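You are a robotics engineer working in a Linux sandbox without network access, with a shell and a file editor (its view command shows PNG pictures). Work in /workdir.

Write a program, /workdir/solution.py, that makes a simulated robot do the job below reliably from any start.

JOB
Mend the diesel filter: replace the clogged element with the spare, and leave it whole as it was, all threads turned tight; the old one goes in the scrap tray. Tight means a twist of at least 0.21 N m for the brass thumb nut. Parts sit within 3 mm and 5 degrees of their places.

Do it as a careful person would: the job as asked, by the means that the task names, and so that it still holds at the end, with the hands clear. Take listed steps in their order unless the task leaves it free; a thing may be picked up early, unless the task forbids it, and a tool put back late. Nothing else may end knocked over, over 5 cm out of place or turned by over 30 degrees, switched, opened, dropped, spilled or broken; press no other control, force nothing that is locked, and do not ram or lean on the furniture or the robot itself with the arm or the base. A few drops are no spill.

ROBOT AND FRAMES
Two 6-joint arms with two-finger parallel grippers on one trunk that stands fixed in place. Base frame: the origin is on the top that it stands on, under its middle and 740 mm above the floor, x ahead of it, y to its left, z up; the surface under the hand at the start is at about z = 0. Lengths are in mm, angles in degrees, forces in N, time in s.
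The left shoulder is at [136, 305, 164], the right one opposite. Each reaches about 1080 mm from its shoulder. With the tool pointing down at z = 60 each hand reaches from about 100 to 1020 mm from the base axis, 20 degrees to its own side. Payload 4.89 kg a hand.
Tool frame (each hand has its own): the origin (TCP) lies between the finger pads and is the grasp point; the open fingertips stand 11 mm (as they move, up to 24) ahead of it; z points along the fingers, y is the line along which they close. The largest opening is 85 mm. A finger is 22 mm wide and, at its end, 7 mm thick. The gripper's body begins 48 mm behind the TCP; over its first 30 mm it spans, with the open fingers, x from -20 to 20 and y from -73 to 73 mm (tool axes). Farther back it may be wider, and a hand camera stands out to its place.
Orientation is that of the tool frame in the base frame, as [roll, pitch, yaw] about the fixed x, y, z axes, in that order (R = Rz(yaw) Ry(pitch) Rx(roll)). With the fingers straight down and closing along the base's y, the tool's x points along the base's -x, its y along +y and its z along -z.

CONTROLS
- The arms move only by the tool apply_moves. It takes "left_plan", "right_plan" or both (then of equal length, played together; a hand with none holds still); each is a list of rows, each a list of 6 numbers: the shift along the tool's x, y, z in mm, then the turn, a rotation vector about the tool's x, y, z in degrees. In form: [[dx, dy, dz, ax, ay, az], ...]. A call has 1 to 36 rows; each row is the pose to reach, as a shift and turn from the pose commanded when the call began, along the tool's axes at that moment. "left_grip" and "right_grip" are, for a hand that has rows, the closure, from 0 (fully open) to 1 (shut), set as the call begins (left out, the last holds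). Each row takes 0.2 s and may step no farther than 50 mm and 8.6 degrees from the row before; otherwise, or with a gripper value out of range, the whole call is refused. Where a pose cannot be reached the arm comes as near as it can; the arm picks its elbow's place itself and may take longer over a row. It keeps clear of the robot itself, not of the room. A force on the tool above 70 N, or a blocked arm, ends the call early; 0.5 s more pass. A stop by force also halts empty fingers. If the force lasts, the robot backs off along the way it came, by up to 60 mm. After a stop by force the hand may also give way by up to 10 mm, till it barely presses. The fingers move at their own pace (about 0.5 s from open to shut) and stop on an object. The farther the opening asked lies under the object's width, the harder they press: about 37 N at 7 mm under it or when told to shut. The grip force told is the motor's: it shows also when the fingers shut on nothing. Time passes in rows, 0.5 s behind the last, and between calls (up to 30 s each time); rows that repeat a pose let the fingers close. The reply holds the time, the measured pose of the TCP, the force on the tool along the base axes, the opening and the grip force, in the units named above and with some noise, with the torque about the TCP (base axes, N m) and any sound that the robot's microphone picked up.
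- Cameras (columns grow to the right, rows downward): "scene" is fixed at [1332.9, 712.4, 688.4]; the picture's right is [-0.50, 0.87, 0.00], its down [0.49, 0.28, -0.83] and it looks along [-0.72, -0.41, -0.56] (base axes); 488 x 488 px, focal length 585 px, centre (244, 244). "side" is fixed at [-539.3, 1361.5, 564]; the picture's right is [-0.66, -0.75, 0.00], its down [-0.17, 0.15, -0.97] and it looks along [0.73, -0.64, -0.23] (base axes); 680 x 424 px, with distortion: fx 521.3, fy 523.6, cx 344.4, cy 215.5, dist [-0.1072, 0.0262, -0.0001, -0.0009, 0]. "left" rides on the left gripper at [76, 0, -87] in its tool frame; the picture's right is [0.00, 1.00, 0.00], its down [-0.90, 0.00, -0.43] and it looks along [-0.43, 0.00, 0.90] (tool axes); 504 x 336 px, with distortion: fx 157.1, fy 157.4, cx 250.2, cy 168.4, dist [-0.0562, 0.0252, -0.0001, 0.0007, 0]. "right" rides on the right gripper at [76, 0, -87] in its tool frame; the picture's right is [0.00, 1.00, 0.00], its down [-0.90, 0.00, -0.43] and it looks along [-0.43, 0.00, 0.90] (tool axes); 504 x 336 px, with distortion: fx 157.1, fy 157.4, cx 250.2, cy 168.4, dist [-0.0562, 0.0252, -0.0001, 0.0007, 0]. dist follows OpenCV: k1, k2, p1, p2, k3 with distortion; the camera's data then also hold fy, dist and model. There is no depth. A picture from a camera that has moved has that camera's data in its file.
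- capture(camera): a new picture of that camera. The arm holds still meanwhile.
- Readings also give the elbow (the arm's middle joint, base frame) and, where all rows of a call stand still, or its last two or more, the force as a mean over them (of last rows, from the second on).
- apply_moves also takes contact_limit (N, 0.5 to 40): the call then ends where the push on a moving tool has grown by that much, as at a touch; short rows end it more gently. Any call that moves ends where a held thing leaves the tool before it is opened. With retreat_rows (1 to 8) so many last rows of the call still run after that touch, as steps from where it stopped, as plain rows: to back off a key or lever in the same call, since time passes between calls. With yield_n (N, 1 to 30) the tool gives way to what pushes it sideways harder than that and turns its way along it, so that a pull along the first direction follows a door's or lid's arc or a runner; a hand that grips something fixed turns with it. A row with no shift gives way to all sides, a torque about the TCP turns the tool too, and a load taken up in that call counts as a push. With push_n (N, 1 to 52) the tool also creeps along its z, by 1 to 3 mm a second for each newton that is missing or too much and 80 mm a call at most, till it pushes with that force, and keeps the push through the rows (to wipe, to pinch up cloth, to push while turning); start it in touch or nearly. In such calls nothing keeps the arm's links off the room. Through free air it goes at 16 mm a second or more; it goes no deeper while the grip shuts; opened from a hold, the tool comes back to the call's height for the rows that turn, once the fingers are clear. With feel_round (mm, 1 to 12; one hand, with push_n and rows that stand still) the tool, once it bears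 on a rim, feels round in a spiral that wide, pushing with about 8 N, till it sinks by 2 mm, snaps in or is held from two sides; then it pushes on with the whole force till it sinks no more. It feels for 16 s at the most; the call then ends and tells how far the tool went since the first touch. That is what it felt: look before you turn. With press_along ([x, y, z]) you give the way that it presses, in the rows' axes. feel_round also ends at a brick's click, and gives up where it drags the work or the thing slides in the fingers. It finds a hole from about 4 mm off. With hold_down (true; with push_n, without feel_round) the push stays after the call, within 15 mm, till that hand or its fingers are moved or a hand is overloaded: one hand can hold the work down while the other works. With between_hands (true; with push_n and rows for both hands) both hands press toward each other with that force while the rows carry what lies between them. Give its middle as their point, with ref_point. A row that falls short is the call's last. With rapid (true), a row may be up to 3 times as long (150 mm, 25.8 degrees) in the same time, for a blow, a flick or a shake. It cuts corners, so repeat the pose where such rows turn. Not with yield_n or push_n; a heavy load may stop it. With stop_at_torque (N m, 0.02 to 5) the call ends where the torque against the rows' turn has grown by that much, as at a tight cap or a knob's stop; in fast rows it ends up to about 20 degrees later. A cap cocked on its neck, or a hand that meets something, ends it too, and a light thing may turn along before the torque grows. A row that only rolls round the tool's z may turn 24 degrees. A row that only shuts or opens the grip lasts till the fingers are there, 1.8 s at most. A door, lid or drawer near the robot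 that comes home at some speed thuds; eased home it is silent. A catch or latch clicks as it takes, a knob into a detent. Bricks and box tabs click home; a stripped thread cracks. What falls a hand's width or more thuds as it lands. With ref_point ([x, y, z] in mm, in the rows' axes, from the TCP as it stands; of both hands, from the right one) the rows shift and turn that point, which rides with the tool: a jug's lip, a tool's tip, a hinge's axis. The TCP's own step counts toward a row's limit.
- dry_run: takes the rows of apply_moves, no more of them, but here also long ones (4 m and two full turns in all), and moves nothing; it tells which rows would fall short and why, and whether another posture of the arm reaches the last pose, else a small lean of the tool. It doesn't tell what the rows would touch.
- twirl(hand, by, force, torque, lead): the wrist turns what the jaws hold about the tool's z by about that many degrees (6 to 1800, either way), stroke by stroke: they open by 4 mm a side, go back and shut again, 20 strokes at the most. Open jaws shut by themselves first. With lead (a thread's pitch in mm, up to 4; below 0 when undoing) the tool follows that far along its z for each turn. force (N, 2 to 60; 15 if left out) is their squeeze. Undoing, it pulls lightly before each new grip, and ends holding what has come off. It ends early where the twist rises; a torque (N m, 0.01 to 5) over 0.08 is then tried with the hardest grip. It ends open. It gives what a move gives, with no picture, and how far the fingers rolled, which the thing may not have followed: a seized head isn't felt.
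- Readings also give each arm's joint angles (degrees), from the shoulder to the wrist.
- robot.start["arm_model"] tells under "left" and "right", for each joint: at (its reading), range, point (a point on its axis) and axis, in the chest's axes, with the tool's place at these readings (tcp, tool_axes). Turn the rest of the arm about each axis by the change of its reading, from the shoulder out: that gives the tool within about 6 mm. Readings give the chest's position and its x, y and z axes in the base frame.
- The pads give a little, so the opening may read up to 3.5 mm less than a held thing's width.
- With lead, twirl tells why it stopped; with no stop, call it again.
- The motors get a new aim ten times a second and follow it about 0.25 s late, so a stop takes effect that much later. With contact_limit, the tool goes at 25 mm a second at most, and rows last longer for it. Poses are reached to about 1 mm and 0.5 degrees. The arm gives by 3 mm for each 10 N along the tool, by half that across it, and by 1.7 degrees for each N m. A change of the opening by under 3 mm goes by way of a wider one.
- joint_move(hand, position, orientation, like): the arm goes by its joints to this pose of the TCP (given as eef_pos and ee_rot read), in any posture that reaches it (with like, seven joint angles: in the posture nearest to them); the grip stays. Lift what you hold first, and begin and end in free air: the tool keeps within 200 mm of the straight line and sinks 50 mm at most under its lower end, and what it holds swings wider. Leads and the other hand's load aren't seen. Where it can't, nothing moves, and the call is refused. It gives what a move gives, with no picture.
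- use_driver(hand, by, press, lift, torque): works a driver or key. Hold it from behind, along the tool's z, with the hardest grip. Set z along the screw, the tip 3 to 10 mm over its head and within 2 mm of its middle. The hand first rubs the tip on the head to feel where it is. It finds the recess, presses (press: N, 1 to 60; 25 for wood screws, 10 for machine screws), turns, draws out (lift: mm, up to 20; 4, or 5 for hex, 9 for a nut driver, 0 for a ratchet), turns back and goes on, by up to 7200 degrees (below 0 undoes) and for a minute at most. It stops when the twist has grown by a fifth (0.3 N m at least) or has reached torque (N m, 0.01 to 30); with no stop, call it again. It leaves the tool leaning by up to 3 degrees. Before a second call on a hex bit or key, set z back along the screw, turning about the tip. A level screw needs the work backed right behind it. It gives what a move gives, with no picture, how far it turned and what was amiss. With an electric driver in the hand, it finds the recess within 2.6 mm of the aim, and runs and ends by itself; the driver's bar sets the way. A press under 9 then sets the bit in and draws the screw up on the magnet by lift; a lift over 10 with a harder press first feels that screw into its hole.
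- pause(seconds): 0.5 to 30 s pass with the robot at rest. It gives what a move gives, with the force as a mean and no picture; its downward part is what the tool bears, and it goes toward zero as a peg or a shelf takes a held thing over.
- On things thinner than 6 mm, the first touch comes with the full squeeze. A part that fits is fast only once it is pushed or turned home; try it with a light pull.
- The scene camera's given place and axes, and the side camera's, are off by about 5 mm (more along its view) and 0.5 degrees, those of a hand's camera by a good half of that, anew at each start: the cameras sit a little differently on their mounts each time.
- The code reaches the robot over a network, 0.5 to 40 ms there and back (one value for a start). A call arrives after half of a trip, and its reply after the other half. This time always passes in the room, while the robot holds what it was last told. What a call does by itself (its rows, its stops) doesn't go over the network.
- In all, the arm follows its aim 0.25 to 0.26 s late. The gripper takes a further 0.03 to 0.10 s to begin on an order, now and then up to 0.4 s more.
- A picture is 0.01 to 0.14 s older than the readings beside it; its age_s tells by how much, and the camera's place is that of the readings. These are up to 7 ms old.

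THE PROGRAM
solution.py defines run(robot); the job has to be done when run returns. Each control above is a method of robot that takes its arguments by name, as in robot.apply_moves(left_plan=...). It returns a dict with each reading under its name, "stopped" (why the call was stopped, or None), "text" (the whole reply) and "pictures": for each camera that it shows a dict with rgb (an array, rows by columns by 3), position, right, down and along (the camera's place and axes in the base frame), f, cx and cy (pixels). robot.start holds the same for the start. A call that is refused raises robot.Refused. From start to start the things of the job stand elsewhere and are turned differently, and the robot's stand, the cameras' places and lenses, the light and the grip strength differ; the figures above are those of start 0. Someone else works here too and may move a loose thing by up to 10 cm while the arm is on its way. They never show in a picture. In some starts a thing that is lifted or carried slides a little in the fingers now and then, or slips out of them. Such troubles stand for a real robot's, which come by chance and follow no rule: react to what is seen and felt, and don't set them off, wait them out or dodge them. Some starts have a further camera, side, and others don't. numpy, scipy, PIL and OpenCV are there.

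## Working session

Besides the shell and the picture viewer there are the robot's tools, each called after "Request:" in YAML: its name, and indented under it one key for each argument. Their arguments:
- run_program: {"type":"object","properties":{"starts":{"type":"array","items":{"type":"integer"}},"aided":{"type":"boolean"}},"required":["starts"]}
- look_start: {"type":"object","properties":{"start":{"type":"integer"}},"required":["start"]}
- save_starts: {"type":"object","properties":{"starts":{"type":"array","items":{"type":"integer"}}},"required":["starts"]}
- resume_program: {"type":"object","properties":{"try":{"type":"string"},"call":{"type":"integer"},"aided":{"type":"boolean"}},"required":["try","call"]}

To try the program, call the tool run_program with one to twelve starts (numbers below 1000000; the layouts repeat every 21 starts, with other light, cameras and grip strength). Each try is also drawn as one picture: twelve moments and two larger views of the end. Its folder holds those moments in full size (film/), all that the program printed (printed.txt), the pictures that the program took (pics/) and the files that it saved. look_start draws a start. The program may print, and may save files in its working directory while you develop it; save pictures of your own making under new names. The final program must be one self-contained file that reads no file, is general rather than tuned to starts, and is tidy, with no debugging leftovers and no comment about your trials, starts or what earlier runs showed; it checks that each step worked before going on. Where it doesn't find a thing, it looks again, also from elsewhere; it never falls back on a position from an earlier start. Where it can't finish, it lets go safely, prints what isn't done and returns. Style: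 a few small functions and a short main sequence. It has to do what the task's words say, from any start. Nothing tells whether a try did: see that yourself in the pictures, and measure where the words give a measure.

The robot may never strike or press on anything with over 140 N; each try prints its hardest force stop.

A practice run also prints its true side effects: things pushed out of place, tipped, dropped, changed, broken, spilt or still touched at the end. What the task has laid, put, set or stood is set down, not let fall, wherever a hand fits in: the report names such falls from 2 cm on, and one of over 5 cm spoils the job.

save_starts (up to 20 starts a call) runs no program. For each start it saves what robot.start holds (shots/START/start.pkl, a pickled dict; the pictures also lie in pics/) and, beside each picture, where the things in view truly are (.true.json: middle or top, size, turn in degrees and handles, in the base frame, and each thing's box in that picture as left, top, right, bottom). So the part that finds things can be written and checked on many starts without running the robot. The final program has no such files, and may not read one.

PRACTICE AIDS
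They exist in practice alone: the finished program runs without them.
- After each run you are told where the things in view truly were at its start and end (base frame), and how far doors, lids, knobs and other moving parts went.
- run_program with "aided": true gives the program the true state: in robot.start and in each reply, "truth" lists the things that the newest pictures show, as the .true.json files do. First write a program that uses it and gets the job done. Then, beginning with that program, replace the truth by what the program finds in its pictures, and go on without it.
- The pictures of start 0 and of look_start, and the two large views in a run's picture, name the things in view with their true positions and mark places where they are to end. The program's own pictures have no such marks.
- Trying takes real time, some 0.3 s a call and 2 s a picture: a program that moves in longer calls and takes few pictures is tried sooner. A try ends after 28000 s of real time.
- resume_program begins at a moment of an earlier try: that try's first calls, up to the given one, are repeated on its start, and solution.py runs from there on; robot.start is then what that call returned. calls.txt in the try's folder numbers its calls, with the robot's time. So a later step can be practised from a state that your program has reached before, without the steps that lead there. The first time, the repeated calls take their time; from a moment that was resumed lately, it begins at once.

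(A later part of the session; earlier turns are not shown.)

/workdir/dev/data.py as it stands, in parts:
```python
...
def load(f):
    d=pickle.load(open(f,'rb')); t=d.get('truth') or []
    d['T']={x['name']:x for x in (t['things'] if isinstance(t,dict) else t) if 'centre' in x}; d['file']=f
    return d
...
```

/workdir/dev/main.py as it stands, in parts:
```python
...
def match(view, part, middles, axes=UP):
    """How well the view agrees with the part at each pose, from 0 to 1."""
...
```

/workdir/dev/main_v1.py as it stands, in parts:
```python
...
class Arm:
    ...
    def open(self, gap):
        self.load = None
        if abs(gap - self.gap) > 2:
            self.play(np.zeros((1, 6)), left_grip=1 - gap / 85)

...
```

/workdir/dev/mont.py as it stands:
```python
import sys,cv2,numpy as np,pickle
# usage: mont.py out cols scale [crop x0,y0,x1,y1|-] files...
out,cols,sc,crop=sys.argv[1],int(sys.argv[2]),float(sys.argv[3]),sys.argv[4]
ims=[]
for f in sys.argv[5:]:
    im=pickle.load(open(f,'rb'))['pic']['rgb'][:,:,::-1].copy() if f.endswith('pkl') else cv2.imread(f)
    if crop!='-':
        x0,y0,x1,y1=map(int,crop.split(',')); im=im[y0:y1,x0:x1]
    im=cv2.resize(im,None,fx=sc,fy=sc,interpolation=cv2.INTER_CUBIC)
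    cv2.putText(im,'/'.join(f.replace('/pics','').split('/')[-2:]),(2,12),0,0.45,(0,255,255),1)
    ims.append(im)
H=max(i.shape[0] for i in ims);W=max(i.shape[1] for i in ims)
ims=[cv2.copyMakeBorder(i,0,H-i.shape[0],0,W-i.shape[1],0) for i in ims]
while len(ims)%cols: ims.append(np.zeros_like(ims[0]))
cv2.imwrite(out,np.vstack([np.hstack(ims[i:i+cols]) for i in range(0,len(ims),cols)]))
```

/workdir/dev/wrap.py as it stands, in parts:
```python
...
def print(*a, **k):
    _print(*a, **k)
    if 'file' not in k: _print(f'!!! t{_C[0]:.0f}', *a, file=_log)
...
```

Request:
run_program:
  starts: [2,3,11,16]
  aided: true

```text
start 2: the program ran to its end; ended at 803 s after 693 calls; force stops 0; side effects: none; picture: runs/016_start2/film.png
truly, at the start (base frame, mm): spare middle [827.0, 450.0, 32.0], turned -113.0 degrees; filter cover middle [830.0, 320.0, 76.0], turned -180.0 degrees; brass thumb nut middle [830.0, 320.0, 124.0], turned -180.0 degrees; scrap tray top [619.0, 379.0, 4.0], turned -28.0 degrees; model boat leaflet middle [469.0, -20.0, 133.0], turned -90.0 degrees; cabin roof middle [322.0, -20.0, 21.0], turned -90.0 degrees; roof rest middle [322.0, -20.0, 6.0], turned -90.0 degrees; model hull middle [205.0, -20.0, 26.0], turned -90.0 degrees; scrap tray middle [619.0, 379.0, 15.0], turned 152.0 degrees; red cabin middle [290.0, 280.0, 21.0], turned -90.0 degrees; blue cabin middle [290.0, 390.0, 17.0], turned -90.0 degrees
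truly, at the end (base frame, mm): spare middle [826.0, 450.0, 32.0], turned -113.0 degrees; pressure ring middle [830.0, 320.0, 105.0], turned 180.0 degrees; filter cover middle [462.0, 409.0, 41.0], turned -164.0 degrees; brass thumb nut middle [488.0, 278.0, 8.0], turned 135.0 degrees; clogged element middle [830.0, 320.0, 67.0], turned 180.0 degrees; scrap tray top [619.0, 379.0, 4.0], turned -28.0 degrees; scrap tray middle [619.0, 379.0, 15.0], turned 152.0 degrees; blue cabin middle [290.0, 390.0, 17.0], turned -90.0 degrees; red cabin middle [283.0, 281.0, 21.0], turned -89.0 degrees; model boat leaflet middle [449.0, -24.0, 133.0], turned -85.0 degrees; cabin roof middle [319.0, -20.0, 21.0], turned -88.0 degrees; model hull middle [205.0, -20.0, 26.0], turned -90.0 degrees
_turn thumb nut: something is in the hand's way
_turn thumb nut: something is in the hand's way
_turn thumb nut: something is in the hand's way

start 3: the program ran to its end; ended at 351 s after 309 calls; force stops 0; side effects: diesel nut is still touched; picture: runs/016_start3/film.png
truly, at the start (base frame, mm): spare middle [947.0, 318.0, 32.0], turned 99.0 degrees; filter cover middle [830.0, 320.0, 76.0], turned -180.0 degrees; brass thumb nut middle [830.0, 320.0, 124.0], turned -180.0 degrees; scrap tray top [626.0, 345.0, 4.0], turned -5.0 degrees; model boat leaflet middle [469.0, -20.0, 133.0], turned -90.0 degrees; cabin roof middle [322.0, -20.0, 21.0], turned -90.0 degrees; model hull middle [205.0, -20.0, 26.0], turned -90.0 degrees; blue cabin middle [290.0, 390.0, 17.0], turned -90.0 degrees; red cabin middle [290.0, 280.0, 21.0], turned -90.0 degrees
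truly, at the end (base frame, mm): spare middle [947.0, 318.0, 32.0], turned 99.0 degrees; filter cover middle [830.0, 320.0, 76.0], turned -180.0 degrees; brass thumb nut middle [470.0, 321.0, 90.0], turned 89.0 degrees; scrap tray top [626.0, 345.0, 4.0], turned -5.0 degrees; red cabin middle [289.0, 280.0, 21.0], turned -90.0 degrees; blue cabin middle [290.0, 390.0, 17.0], turned -90.0 degrees; scrap tray middle [626.0, 345.0, 15.0], turned 175.0 degrees; model boat leaflet middle [469.0, -20.0, 133.0], turned -90.0 degrees; cabin roof middle [322.0, -20.0, 21.0], turned -90.0 degrees; roof rest middle [322.0, -20.0, 6.0], turned -90.0 degrees; model hull middle [205.0, -20.0, 26.0], turned -90.0 degrees; diesel filter leaflet middle [844.0, 132.0, 133.0], turned -180.0 degrees
truly, parts that move: nutcracker lever turns from 0 (shut) to 76 (open) degrees: -0 at the start, -0 to -0 on the way, -0 at the end
_turn thumb nut: the arm fell short
_turn thumb nut: the arm fell short
_turn thumb nut: the arm fell short
_turn thumb nut: the arm fell short
_turn thumb nut: the arm fell short
_turn thumb nut: the arm fell short

start 11: the program ran to its end; ended at 273 s after 347 calls; force stops 0; side effects: diesel element is still touched; picture: runs/016_start11/film.png
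truly, at the start (base frame, mm): spare middle [969.0, 344.0, 32.0], turned -80.0 degrees; filter cover middle [830.0, 320.0, 76.0], turned -180.0 degrees; brass thumb nut middle [830.0, 320.0, 124.0], turned -180.0 degrees; scrap tray top [642.0, 354.0, 4.0], turned -10.0 degrees; model boat leaflet middle [469.0, -20.0, 133.0], turned -90.0 degrees; cabin roof middle [322.0, -20.0, 21.0], turned -90.0 degrees; scrap tray middle [642.0, 354.0, 15.0], turned 170.0 degrees
truly, at the end (base frame, mm): spare middle [969.0, 344.0, 32.0], turned -80.0 degrees; filter cover middle [830.0, 320.0, 76.0], turned -180.0 degrees; brass thumb nut middle [486.0, 300.0, 15.0], turned 90.0 degrees; scrap tray top [642.0, 354.0, 4.0], turned -10.0 degrees; diesel filter leaflet middle [814.0, 134.0, 133.0], turned 179.0 degrees; nutcracker middle [1270.0, 260.0, 196.0], turned 180.0 degrees; model boat leaflet middle [469.0, -20.0, 133.0], turned -90.0 degrees; scrap tray middle [642.0, 354.0, 15.0], turned 170.0 degrees; nutcracker lever middle [1270.0, 209.0, 298.0], turned to -0.0 degrees (shut 0.0, open 76.0); cabin roof middle [322.0, -20.0, 21.0], turned -90.0 degrees; nut bowl middle [1420.0, 280.0, 181.0], turned 0.0 degrees
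truly, parts that move: nutcracker lever turns from 0 (shut) to 76 (open) degrees: -0 at the start, -0 to -0 on the way, -0 at the end
_turn thumb nut: it is out of reach
_turn thumb nut: it is out of reach
_turn thumb nut: it is out of reach
_turn thumb nut: it is out of reach
_turn thumb nut: it is out of reach
_turn thumb nut: something is in the hand's way

start 16: the program ran to its end; ended at 788 s after 621 calls; force stops 0; side effects: none; picture: runs/016_start16/film.png
truly, at the start (base frame, mm): spare middle [912.0, 416.0, 32.0], turned 147.0 degrees; filter cover middle [830.0, 320.0, 76.0], turned -180.0 degrees; brass thumb nut middle [830.0, 320.0, 124.0], turned -180.0 degrees; scrap tray top [673.0, 383.0, 4.0], turned -19.0 degrees; model boat leaflet middle [469.0, -20.0, 133.0], turned -90.0 degrees; fuse box leaflet middle [820.0, -81.0, 133.0], turned 0.0 degrees; diesel filter leaflet middle [820.0, 144.0, 133.0], turned -180.0 degrees; cabin roof middle [322.0, -20.0, 21.0], turned -90.0 degrees; roof rest middle [322.0, -20.0, 6.0], turned -90.0 degrees; large orange fuse middle [624.0, -265.0, 23.0], turned -90.0 degrees; blue cabin middle [290.0, 390.0, 17.0], turned -90.0 degrees; large blue fuse middle [624.0, -305.0, 23.0], turned -90.0 degrees; red cabin middle [290.0, 280.0, 21.0], turned -90.0 degrees
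truly, at the end (base frame, mm): spare middle [912.0, 416.0, 32.0], turned 147.0 degrees; filter cover middle [830.0, 320.0, 76.0], turned -180.0 degrees; brass thumb nut middle [757.0, 299.0, 8.0], turned -162.0 degrees; scrap tray top [673.0, 383.0, 4.0], turned -19.0 degrees; diesel filter leaflet middle [820.0, 143.0, 133.0], turned -179.0 degrees; scrap tray middle [673.0, 383.0, 15.0], turned 161.0 degrees; model boat leaflet middle [468.0, -23.0, 133.0], turned -90.0 degrees; fuse box leaflet middle [820.0, -81.0, 133.0], turned 0.0 degrees; cabin roof middle [322.0, -20.0, 21.0], turned -90.0 degrees; roof rest middle [322.0, -20.0, 6.0], turned -90.0 degrees; large orange fuse middle [624.0, -265.0, 23.0], turned -90.0 degrees; large blue fuse middle [624.0, -305.0, 23.0], turned -90.0 degrees
truly, parts that move: nutcracker lever turns from 0 (shut) to 76 (open) degrees: -0 at the start, -0 to -0 on the way, -0 at the end
_turn thumb nut: it is not where it seems to be
_turn thumb nut: it is not where it seems to be
_turn thumb nut: it slipped out of the fingers
_turn thumb nut: it is not where it seems to be
_turn thumb nut: it is not where it seems to be
_turn thumb nut: it is not where it seems to be
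```

```bash
cd /workdir; cat > dev/lg.sh <<'EOF'
#!/bin/bash
# lg.sh dir from_t to_t : non-motion log lines plus stopped/forceful calls
awk -v a=${2:-0} -v b=${3:-9999} '{ if (match($0, / t[0-9]+/)) t=substr($0, RSTART+2, RLENGTH-2)+0; if (t>=a && t<=b) print }' /workdir/runs/$1/log.txt | { if [ -z "$4" ]; then grep -v '^      c'; else cat; fi; } | sed -e 's/ rel \[.*//' -e 's/\.0\b//g' -e "s/'//g" -e 's/stopped in row/STOP/' -e 's/(left hand): the force on the tool changed.*//' -e 's/left_grip: \(0\.[0-9][0-9]\)[0-9]*/g\1/' -e 's/contact_limit/cl/' -e 's/^ *//' | cut -c1-170
EOF
chmod +x dev/lg.sh; dev/lg.sh 016_start2 110 440; echo; dev/lg.sh 016_start3 110 | head -40
```

```text
12 t116 free_spot thumb -> [486.2 279.9]
13 t120 find_held thumb -> (0.51 [-1.3 -0.4 13.1 0.1]) TRUE [485, 279, 158] tilt 0
13 t120 best_heading thumb -> (0 -0.10)
14 t129 search thumb -> (0.63 [486.9 280.4 7.5] [0 0 1]) TRUE [486, 281, 8] tilt 0
15 t132 search thumb -> (0.66 [487.2 280 7.5] [0 0 1]) TRUE [486, 281, 8] tilt 0
15 t132 way_up thumb -> [-0 -0 -1] TRUE [486, 281, 8] tilt 0
15 t132 best_heading thumb -> (0 -50)
16 t139 search thumb -> (0.77 [486 280.4 7.5] [0 0 1]) TRUE [486, 281, 8] tilt 0
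16 t145 free_spot thumb -> [486.2 279.9]
17 t149 find_held thumb -> (0.54 [-0.1 -0 16.5 50.2]) TRUE [493, 281, 157] tilt 50
17 t149 best_heading thumb -> (0 39.80)
ROUND thumb nut [1 -0 0] from 18
26 t179 search thumb -> (0.42 [487 291.1 15.7] [1 -0 0]) TRUE [487, 292, 15] tilt 90
27 t181 search thumb -> (0.51 [844.9 442 15.7] [-0.3 0.9 0]) TRUE [487, 292, 15] tilt 90
27 t181 way_up thumb -> [-0.3 0.9 0] TRUE [487, 292, 15] tilt 90
27 t181 best_heading thumb -> (108.64 -15)
!!! t190 _turn thumb nut: something is in the hands way
28 t197 search thumb -> (0.10 [886.1 313.2 15.7] [0.1 1 0]) TRUE [487, 292, 15] tilt 90
29 t199 search thumb -> (0.16 [781.7 315.9 15.7] [0 1 0]) TRUE [487, 292, 15] tilt 90
30 t201 search thumb -> (0.39 [830.5 475.6 7.5] [0 0 1]) TRUE [487, 292, 15] tilt 90
31 t203 search thumb -> (0.42 [821.1 461.1 15.7] [-0.5 0.9 0]) TRUE [487, 292, 15] tilt 90
32 t205 search thumb -> (0.37 [488.1 290.4 15.7] [-1 0.1 0]) TRUE [487, 292, 15] tilt 90
33 t210 search thumb -> (0.34 [483.2 293.2 15.7] [1 -0 0]) TRUE [487, 292, 15] tilt 90
34 t218 search thumb -> (0.31 [486.3 288.5 15.7] [-1 0.1 0]) TRUE [487, 292, 15] tilt 90
35 t226 search thumb -> (0.39 [483.2 292.5 7.5] [0 0 1]) TRUE [487, 292, 15] tilt 90
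36 t233 search thumb -> (0.21 [471.1 285.4 7.5] [0 0 1]) TRUE [487, 292, 15] tilt 90
37 t240 search thumb -> (0.48 [476.2 293 7.5] [0 0 1]) TRUE [487, 292, 15] tilt 90
37 t240 way_up thumb -> [-0 -0 -1] TRUE [487, 292, 15] tilt 90
37 t240 best_heading thumb -> (0 -50)
38 t251 search thumb -> (0.27 [483.2 291.5 15.7] [1 -0 0]) TRUE [487, 292, 15] tilt 90
39 t256 search thumb -> (0.37 [486.9 291.3 15.7] [1 -0 0]) TRUE [487, 292, 15] tilt 90
40 t258 search thumb -> (0.51 [835.7 468.3 15.7] [-0.4 0.9 0]) TRUE [487, 292, 15] tilt 90
40 t258 way_up thumb -> [-0.4 0.9 0] TRUE [487, 292, 15] tilt 90
40 t258 best_heading thumb -> (115.46 -15)
!!! t268 _turn thumb nut: something is in the hands way
41 t275 search thumb -> (0.24 [671.1 364 19.7] [-0.9 0.5 0]) TRUE [487, 292, 15] tilt 90
42 t277 search thumb -> (0.17 [780.2 318.3 15.7] [0.1 1 0]) TRUE [487, 292, 15] tilt 90
43 t279 search thumb -> (0.40 [828.6 472.5 7.5] [0 0 1]) TRUE [487, 292, 15] tilt 90
44 t281 search thumb -> (0.40 [825.4 454.6 7.5] [0 0 1]) TRUE [487, 292, 15] tilt 90
45 t283 search thumb -> (0.36 [488.9 289.6 15.7] [1 0 0]) TRUE [487, 292, 15] tilt 90
46 t287 search thumb -> (0.21 [483.8 295.1 15.7] [1 -0 0]) TRUE [487, 292, 15] tilt 90
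47 t294 search thumb -> (0.22 [484.2 300.1 15.7] [1 0.2 0]) TRUE [487, 292, 15] tilt 90
48 t302 search thumb -> (0.56 [631.5 315.4 19.7] [0.5 0.9 0]) TRUE [487, 292, 15] tilt 90
48 t302 way_up thumb -> [0.5 0.9 0] TRUE [487, 292, 15] tilt 90
48 t302 best_heading thumb -> (61.19 -45)
49 t310 search thumb -> (0.20 [496.1 292.5 15.7] [-0.5 0.9 0]) TRUE [487, 292, 15] tilt 90
50 t316 search thumb -> (0.52 [851.3 444.9 15.7] [-0.4 0.9 0]) TRUE [487, 292, 15] tilt 90
50 t316 way_up thumb -> [-0.4 0.9 0] TRUE [487, 292, 15] tilt 90
50 t316 best_heading thumb -> (-68.69 -15)
!!! t324 _turn thumb nut: something is in the hands way
51 t330 search thumb -> (0.30 [820.6 451.3 15.7] [-0.9 0.4 0]) TRUE [487, 292, 15] tilt 90
52 t333 search thumb -> (0.35 [825.3 462.7 15.7] [-0.6 0.8 0]) TRUE [487, 292, 15] tilt 90
53 t334 search thumb -> (0.40 [830.7 476.1 7.5] [0 0 1]) TRUE [487, 292, 15] tilt 90
54 t336 search thumb -> (0.36 [568.7 349 19.7] [0.5 0.9 0]) TRUE [487, 292, 15] tilt 90
55 t338 search thumb -> (0.37 [488.2 290.5 15.7] [1 0 0]) TRUE [487, 292, 15] tilt 90
56 t342 search thumb -> (0.25 [483.7 294 15.7] [1 -0 0]) TRUE [487, 292, 15] tilt 90
57 t350 search thumb -> (0.25 [484.1 289.1 15.7] [1 0 0]) TRUE [487, 292, 15] tilt 90
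58 t357 search thumb -> (0.41 [564.8 352 19.7] [0.5 0.9 0]) TRUE [487, 292, 15] tilt 90
59 t364 search thumb -> (0.46 [481.7 289.3 15.7] [1 -0 0]) TRUE [487, 292, 15] tilt 90
59 t364 way_up thumb -> [1 -0 0] TRUE [487, 292, 15] tilt 90
59 t364 best_heading thumb -> (-0.65 -45)
60 t374 search thumb -> (0.32 [483 294.2 15.7] [1 -0 0]) TRUE [487, 292, 15] tilt 90
60 t382 free_spot thumb -> [486.2 279.9]
61 t386 find_held thumb -> (0.34 [-14.8 0.6 25.7 -45.1]) TRUE [490, 281, 157] tilt 135
61 t386 best_heading thumb -> (0 45.10)
ROUND thumb nut [-0 0 1] from 62
70 t415 search thumb -> (0.64 [476.1 280.6 7.5] [0 0 1]) TRUE [476, 281, 8] tilt 180
70 t415 way_up thumb -> [0 0 1] TRUE [476, 281, 8] tilt 180
70 t415 best_heading thumb -> (0 0)
71 t420 search thumb -> (0.56 [474.7 281.1 7.5] [0 0 1]) TRUE [476, 281, 8] tilt 180
71 t426 free_spot thumb -> [486.2 279.9]
72 t428 find_held thumb -> (0.53 [-2.6 -0.3 16.7 -0.1]) TRUE [488, 280, 163] tilt 180
72 t428 best_heading thumb -> (0 0.10)
ROUND thumb nut [0 0 1] from 73

12 t119 free_spot thumb -> [470.3 320.2]
13 t123 find_held thumb -> (0.53 [-0.7 0.2 11.1 -0.4]) TRUE [470, 320, 160] tilt 1
13 t123 best_heading thumb -> (0 0.40)
14 t131 search thumb -> (0.61 [471.8 319.1 7.5] [0 0 1]) TRUE [472, 319, 8] tilt 0
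15 t134 search thumb -> (0.70 [472.4 319 7.5] [0 0 1]) TRUE [472, 319, 8] tilt 0
15 t134 way_up thumb -> [-0 -0 -1] TRUE [472, 319, 8] tilt 0
15 t134 best_heading thumb -> (0 -50)
16 t142 search thumb -> (0.67 [471.6 319 7.5] [0 0 1]) TRUE [472, 319, 8] tilt 0
16 t148 free_spot thumb -> [470.3 320.2]
17 t152 find_held thumb -> (0.55 [-0 0.2 17.1 49.8]) TRUE [475, 320, 156] tilt 50
17 t152 best_heading thumb -> (0 40.20)
!!! t156 _turn thumb nut: the arm fell short
17 t156 free_spot thumb -> [470.3 320.2]
18 t159 find_held thumb -> (0.54 [-0.3 0.2 17.3 49.8]) TRUE [476, 319, 153] tilt 50
18 t159 best_heading thumb -> (0 40.20)
!!! t163 _turn thumb nut: the arm fell short
18 t163 free_spot thumb -> [470.3 320.2]
19 t167 find_held thumb -> (0.56 [-0.7 -0.1 17.8 49.8]) TRUE [476, 322, 154] tilt 50
19 t167 best_heading thumb -> (0 40.20)
!!! t171 _turn thumb nut: the arm fell short
19 t171 free_spot thumb -> [470.3 320.2]
20 t174 find_held thumb -> (0.54 [0.1 0.1 17.5 49.8]) TRUE [479, 319, 156] tilt 50
20 t174 best_heading thumb -> (0 40.20)
!!! t178 _turn thumb nut: the arm fell short
20 t178 free_spot thumb -> [470.3 320.2]
21 t182 find_held thumb -> (0.55 [-0.3 0.3 17.9 49.8]) TRUE [477, 320, 155] tilt 50
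21 t182 best_heading thumb -> (0 40.20)
!!! t186 _turn thumb nut: the arm fell short
21 t186 free_spot thumb -> [470.3 320.2]
22 t191 find_held thumb -> (0.51 [0.4 0.5 18.7 49.8]) TRUE [473, 320, 155] tilt 50
22 t191 best_heading thumb -> (15 40.20)
23 t207 search thumb -> (0.45 [470.9 316.8 15.7] [1 0.3 0]) TRUE [470, 317, 16] tilt 90
24 t209 search thumb -> (0.44 [472.2 316.9 15.7] [1 0.2 0]) TRUE [470, 317, 16] tilt 90
25 t212 search thumb -> (0.32 [941.3 320.2 15.7] [1 -0 0]) TRUE [470, 317, 16] tilt 90
26 t215 search thumb -> (0.46 [468.2 316.1 15.7] [1 0.2 0]) TRUE [470, 317, 16] tilt 90
26 t215 way_up thumb -> [1 0.2 0] TRUE [470, 317, 16] tilt 90
26 t215 best_heading thumb -> (14.43 -45)
27 t224 search thumb -> (0.30 [465.7 318.8 15.7] [1 0.3 0]) TRUE [470, 317, 16] tilt 90
28 t229 search thumb -> (0.42 [470.9 317.1 15.7] [0.9 0.3 0]) TRUE [470, 317, 16] tilt 90
29 t231 search thumb -> (0.49 [472.1 316.4 15.7] [1 0.2 0]) TRUE [470, 317, 16] tilt 90
```

```bash
cd /workdir; dev/lg.sh 016_start3 152 160 all; dev/lg.sh 016_start2 132 160 all; python dev/mont.py /tmp/m.png 5 3.5 215,130,290,240 runs/016_start2/0{14,20,24,21,25,60,61,64,68,72}.pkl && echo ok
```

```text
c108 t152 n1 [14.8 1.7 0 0 0 -0]  at [469.4 320.5 179.2] F[0.3 0.6 -0.4] Tz 0 gap 31.5/40.9  
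17 t152 find_held thumb -> (0.55 [-0 0.2 17.1 49.8]) TRUE [475, 320, 156] tilt 50
17 t152 best_heading thumb -> (0 40.20)
c110 t152.9 n1 [19.1 -0 -0 -0 0 0]  at [450.1 319.7 179.5] F[-0.1 0.2 -0.5] Tz -0.02 gap 31.5/40.6  
c111 t154.7 n6 [0 0 0 -0 -40.2 0]  at [451.7 321 179.2] F[-0.5 0.4 -0.9] Tz 0 gap 31.5/41.1  
c112 t155.8 n4 [71.6 -0 84.8 0 0 -0]  at [451.4 320.5 103] F[0.6 0.6 -0.5] Tz 0.03 gap 31.5/40.5  
!!! t156 _turn thumb nut: the arm fell short
17 t156 free_spot thumb -> [470.3 320.2]
c113 t157 n3 [-49.6 0.1 -58.9 0.1 0 -0]  at [449.6 321.6 177.6] F[-0.4 0 -0.4] Tz -0.02 gap 31.5/40.9  
c114 t158.7 n6 [0 0 0 -0 40.1 0]  at [451 320.5 177] F[-0.1 -0.7 -0.8] Tz 0 gap 31.5/40.8  
c115 t159.4 n1 [-18.9 -0.3 -0 0 -0 0]  at [469.9 318.9 176.1] F[0.1 0 -0.8] Tz 0 gap 31.5/40.1  
18 t159 find_held thumb -> (0.54 [-0.3 0.2 17.3 49.8]) TRUE [476, 319, 153] tilt 50
18 t159 best_heading thumb -> (0 40.20)
c117 t160.3 n1 [19.1 -0 -0 -0 -0 -0]  at [450.2 319.4 176.8] F[0.3 -0.2 -0.3] Tz -0.01 gap 31.5/41.1  
15 t132 search thumb -> (0.66 [487.2 280 7.5] [0 0 1]) TRUE [486, 281, 8] tilt 0
15 t132 way_up thumb -> [-0 -0 -1] TRUE [486, 281, 8] tilt 0
15 t132 best_heading thumb -> (0 -50)
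c94 t133 n1 [0 0 0 0 0 0] {g0.37} at [487.2 281.8 180.5] F[-0.8 -0.3 0.4] Tz -0.02 gap 53.5/0  
c95 t133.8 n1 [-14.1 -0.3 0 0 0 -0]  at [501.8 281.5 180.5] F[-0.4 1.2 -0.5] Tz 0 gap 53.5/0  
c96 t135.7 n7 [0 0 0 0 50 -0]  at [501.3 279.7 181.3] F[0.3 -0.6 1] Tz -0.03 gap 53.5/0.2  
c97 t136.6 n2 [-50.6 0 42.4 -0 -0 0]  at [499.8 279.5 113.6] F[0.4 0.6 0.8] Tz -0.01 gap 53.5/0  
c98 t139.3 n11 [-40.1 0 33.6 0 0 -0] {cl: 3} at [500.9 280.6 62.4] F[0 -0.8 -0.6] Tz 0.02 gap 53.5/0  
16 t139 search thumb -> (0.77 [486 280.4 7.5] [0 0 1]) TRUE [486, 281, 8] tilt 0
c100 t141.7 n8 [-26.8 0 22.5 -0 0 -0] {cl: 4} at [502.1 280.8 27.4] F[0.1 0.2 -0.2] Tz -0.02 gap 53.5/0.1  
c101 t142.4 n1 [0.6 -0.3 1.5 -0 0 -0]  at [500.3 279.7 26.3] F[0.2 -0.5 0.1] Tz -0.01 gap 53.5/0  
c102 t143.1 n1 [0.4 0.5 0.1 -0 0 0]  at [499.5 280.6 26.4] F[0.1 -0.4 0.8] Tz 0.03 gap 53.5/0.1  
c103 t144 n1 [0 0 0 0 0 0] {g0.78} at [499.6 280.6 26.5] F[0.2 -0.1 0.7] Tz 0 gap 31.8/41.2  
c104 t144.9 n2 [11.5 -0 -9.6 0 0 -0]  at [499 279.1 42.1] F[0.4 -0.7 -0.8] Tz 0 gap 31.8/41.9  
16 t145 free_spot thumb -> [486.2 279.9]
c105 t146.4 n5 [106.1 -0 -89 -0 0 0]  at [499.3 279.9 178.7] F[-0.9 -0.3 -1] Tz -0.01 gap 31.8/41.6  
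c106 t148.4 n7 [0 0 0 -0 -50 0]  at [499.1 280 180.2] F[-0.7 -0.1 -0.5] Tz 0.02 gap 31.8/41.7  
c107 t149.1 n1 [12.9 -0.3 -0 0 0 -0]  at [486.6 280.8 179.5] F[0.1 1.7 -1.1] Tz -0.02 gap 31.8/41.7  
17 t149 find_held thumb -> (0.54 [-0.1 -0 16.5 50.2]) TRUE [493, 281, 157] tilt 50
17 t149 best_heading thumb -> (0 39.80)
c109 t149.8 n1 [18.9 -0 -0 0 -0 -0]  at [466.6 280.9 179.1] F[0.3 0.8 -1.1] Tz 0 gap 31.8/41.8  
c110 t151.3 n5 [0 0 0 -0 -39.8 0]  at [467.5 279.7 180.8] F[1.3 0.2 -1.2] Tz -0.02 gap 31.8/41.5  
c111 t152.7 n4 [71 0 85.2 -0 -0 -0]  at [464.9 280 70.4] F[0.9 0.2 -0.4] Tz 0 gap 31.8/41.4  
c112 t154.6 n7 [20.5 0 24.6 0 -0 -0] {cl: 3} at [466.3 280.1 37.2] F[0.3 0.9 -0.7] Tz 0.01 gap 31.8/41.9  
c113 t156.4 n9 [10.2 0 12.3 0 -0 -0] {cl: 3} at [467.6 280.8 29.4] F[1.2 0.2 -0.1] Tz 0.03 gap 31.8/41.8 STOP 7 
c114 t157.3 n1 [0 0 0 0 0 0] {g0.37} at [467.6 280.8 29.4] F[-0.3 0.2 -0.1] Tz -0.02 gap 53.8/0.2  
c115 t158.2 n2 [-38.2 -0 -46.3 -0.1 -0.3 -0.1]  at [466.7 280.4 90.7] F[0.5 0.2 -0.3] Tz 0 gap 53.8/0  
c116 t159.1 n1 [0 0 0 0 0 0] {left_grip: 0} at [466.8 280.4 90.6] F[-0.7 -0.3 0.3] Tz 0 gap 85.2/0  
ROUND thumb nut [1 -0 0] from 18
c117 t160.2 n3 [-58 0 -69.6 0 0 0]  at [464 279.3 178.8] F[0.2 -0.8 -0.2] Tz 0 gap 85.2/0.1  
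ok
```

View /tmp/m.png

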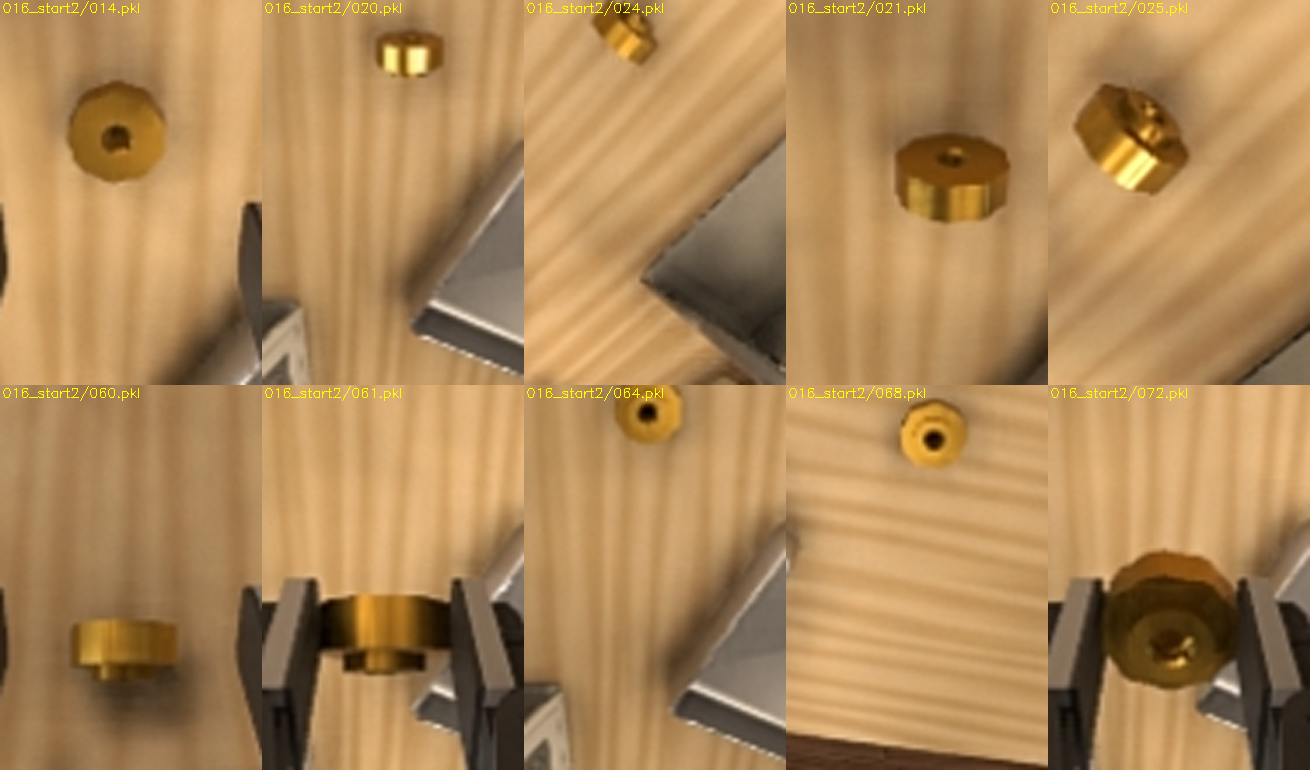

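```bash
cd /workdir; cat > dev/moved.py <<'EOF'
import sys,glob,pickle,numpy as np
for d in sys.argv[1:]:
    last={}
    for f in sorted(glob.glob(f'/workdir/runs/{d}/[0-9]*.pkl')):
        x=pickle.load(open(f,'rb')); t=x['truth'] or []
        for o in (t['things'] if isinstance(t,dict) else t):
            n=o['name']
            if 'centre' not in o or n in ('brass thumb nut','filter cover','pressure ring','clogged element'): continue
            c=np.array(o['centre'])
            if n in last and np.abs(c-last[n][0]).max()>2.5 and (n!='spare' or np.abs(c-last[n][0]).max()<15 and x['load'] is None and 0): print(d,n,last[n][1],'->',f[-7:-4],last[n][0],c)
            last[n]=(c,f[-7:-4])
EOF
python dev/moved.py 016_start2 016_start3 016_start11 016_start16; dev/lg.sh 016_start11 150 | head -30;  dev/lg.sh 016_start16 150 | grep -v 'search' | head -40
```

```text
016_start2 red cabin 061 -> 062 [290. 280.  21.] [283. 281.  21.]
016_start2 model boat leaflet 068 -> 069 [471. -20. 133.] [473. -24. 133.]
016_start2 model boat leaflet 069 -> 070 [473. -24. 133.] [450. -24. 133.]
17 t151 find_held thumb -> (0.58 [-1.1 -0 18.4 50.2]) TRUE [494, 290, 156] tilt 50
17 t151 best_heading thumb -> (0 39.80)
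ROUND thumb nut [1 -0 -0] from 18
26 t182 search thumb -> (0.40 [486.3 300.1 15.7] [1 0 0]) TRUE [486, 300, 15] tilt 90
27 t185 search thumb -> (0.31 [486.8 299.4 15.7] [1 -0 0]) TRUE [486, 300, 15] tilt 90
28 t187 search thumb -> (0.34 [780.5 319 15.7] [0 1 0]) TRUE [486, 300, 15] tilt 90
29 t190 search thumb -> (0.56 [970.8 356 15.7] [-0.1 1 0]) TRUE [486, 300, 15] tilt 90
29 t190 way_up thumb -> [-0.1 1 0] TRUE [486, 300, 15] tilt 90
!!! t190 _turn thumb nut: it is out of reach
30 t194 search thumb -> (0.23 [883.7 316.4 15.7] [0.1 1 0]) TRUE [486, 300, 15] tilt 90
31 t196 search thumb -> (0.28 [960.9 344.2 15.7] [1 -0 0]) TRUE [486, 300, 15] tilt 90
32 t198 search thumb -> (0.35 [961.8 346.1 15.7] [1 -0 0]) TRUE [486, 300, 15] tilt 90
33 t200 search thumb -> (0.50 [970.8 356.1 15.7] [-0.1 1 0]) TRUE [486, 300, 15] tilt 90
33 t200 way_up thumb -> [-0.1 1 0] TRUE [486, 300, 15] tilt 90
!!! t200 _turn thumb nut: it is out of reach
34 t203 search thumb -> (0.22 [882.9 317 15.7] [0.3 1 0]) TRUE [486, 300, 15] tilt 90
35 t206 search thumb -> (0.22 [780.9 319.6 15.7] [-0.1 1 0]) TRUE [486, 300, 15] tilt 90
36 t207 search thumb -> (0.40 [779.7 319.1 15.7] [-0.1 1 0]) TRUE [486, 300, 15] tilt 90
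37 t209 search thumb -> (0.54 [970.1 355.5 15.7] [-0.1 1 0]) TRUE [486, 300, 15] tilt 90
37 t209 way_up thumb -> [-0.1 1 0] TRUE [486, 300, 15] tilt 90
!!! t209 _turn thumb nut: it is out of reach
38 t213 search thumb -> (0.30 [959.3 334.8 15.7] [1 0 0]) TRUE [486, 300, 15] tilt 90
39 t216 search thumb -> (0.29 [960.7 346.5 15.7] [-1 0.2 0]) TRUE [486, 300, 15] tilt 90
40 t217 search thumb -> (0.43 [961.8 342.1 15.7] [1 0.2 0]) TRUE [486, 300, 15] tilt 90
41 t219 search thumb -> (0.53 [970.3 356.1 15.7] [-0.1 1 0]) TRUE [486, 300, 15] tilt 90
41 t219 way_up thumb -> [-0.1 1 0] TRUE [486, 300, 15] tilt 90
!!! t219 _turn thumb nut: it is out of reach
42 t222 search thumb -> (0.35 [958.7 343.4 15.7] [-1 0.2 0]) TRUE [486, 300, 15] tilt 90
43 t225 search thumb -> (0.25 [959.7 343.8 15.7] [1 -0 0]) TRUE [486, 300, 15] tilt 90
44 t226 search thumb -> (0.41 [779.5 319.5 15.7] [-0.1 1 0]) TRUE [486, 300, 15] tilt 90
ROUND thumb nut [1 -0 0] from 18
35 t213 way_up thumb -> [0 0 1] TRUE [533, 275, 16] tilt 90
35 t213 best_heading thumb -> (0 0)
36 t221 way_up thumb -> [1 0 0] TRUE [533, 275, 16] tilt 90
36 t221 best_heading thumb -> (0.23 -45)
47 t276 way_up thumb -> [0 0 1] TRUE [533, 275, 16] tilt 90
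47 t276 best_heading thumb -> (0 0)
48 t285 way_up thumb -> [1 0 0] TRUE [533, 275, 16] tilt 90
48 t285 best_heading thumb -> (0.52 -45)
!!! t304 _turn thumb nut: it is not where it seems to be
57 t312 way_up thumb -> [-0.3 1 0] TRUE [533, 275, 16] tilt 90
57 t312 best_heading thumb -> (106.99 -25)
68 t372 way_up thumb -> [0 0 1] TRUE [533, 275, 16] tilt 90
68 t372 best_heading thumb -> (0 0)
69 t381 way_up thumb -> [1 0 0] TRUE [533, 275, 16] tilt 90
69 t381 best_heading thumb -> (0.74 -45)
80 t434 way_up thumb -> [0 0 1] TRUE [533, 275, 16] tilt 90
80 t434 best_heading thumb -> (0 0)
!!! t443 _turn thumb nut: it is not where it seems to be
85 t453 way_up thumb -> [-0.3 1 0] TRUE [533, 275, 16] tilt 90
85 t453 best_heading thumb -> (106.67 -20)
96 t510 way_up thumb -> [0 0 1] TRUE [533, 275, 16] tilt 90
96 t510 best_heading thumb -> (0 0)
97 t519 way_up thumb -> [1 0 0] TRUE [533, 275, 16] tilt 90
97 t519 best_heading thumb -> (0.35 -45)
98 t531 free_spot thumb -> [533.8 280.4]
99 t535 find_held thumb -> (0.29 [-17.2 0.9 30.1 -45]) TRUE [539, 281, 159] tilt 135
99 t535 best_heading thumb -> (0 45.00)
ROUND thumb nut [0 0 1] from 100
108 t563 way_up thumb -> [0 0 1] TRUE [519, 280, 8] tilt 180
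108 t563 best_heading thumb -> (0 0)
109 t574 free_spot thumb -> [533.8 280.4]
110 t576 find_held thumb -> (0.44 [-2.5 0.5 16.3 -0.1]) TRUE [535, 281, 162] tilt 180
110 t576 best_heading thumb -> (0 0.10)
ROUND thumb nut [0 0 1] from 111
119 t605 way_up thumb -> [-0 -0 -1] TRUE [533, 280, 8] tilt 180
119 t605 best_heading thumb -> (0 -50)
120 t618 free_spot thumb -> [533.8 280.4]
!!! t622 _turn thumb nut: it slipped out of the fingers
123 t629 way_up thumb -> [-0 -0 -1] TRUE [757, 299, 8] tilt 3
```

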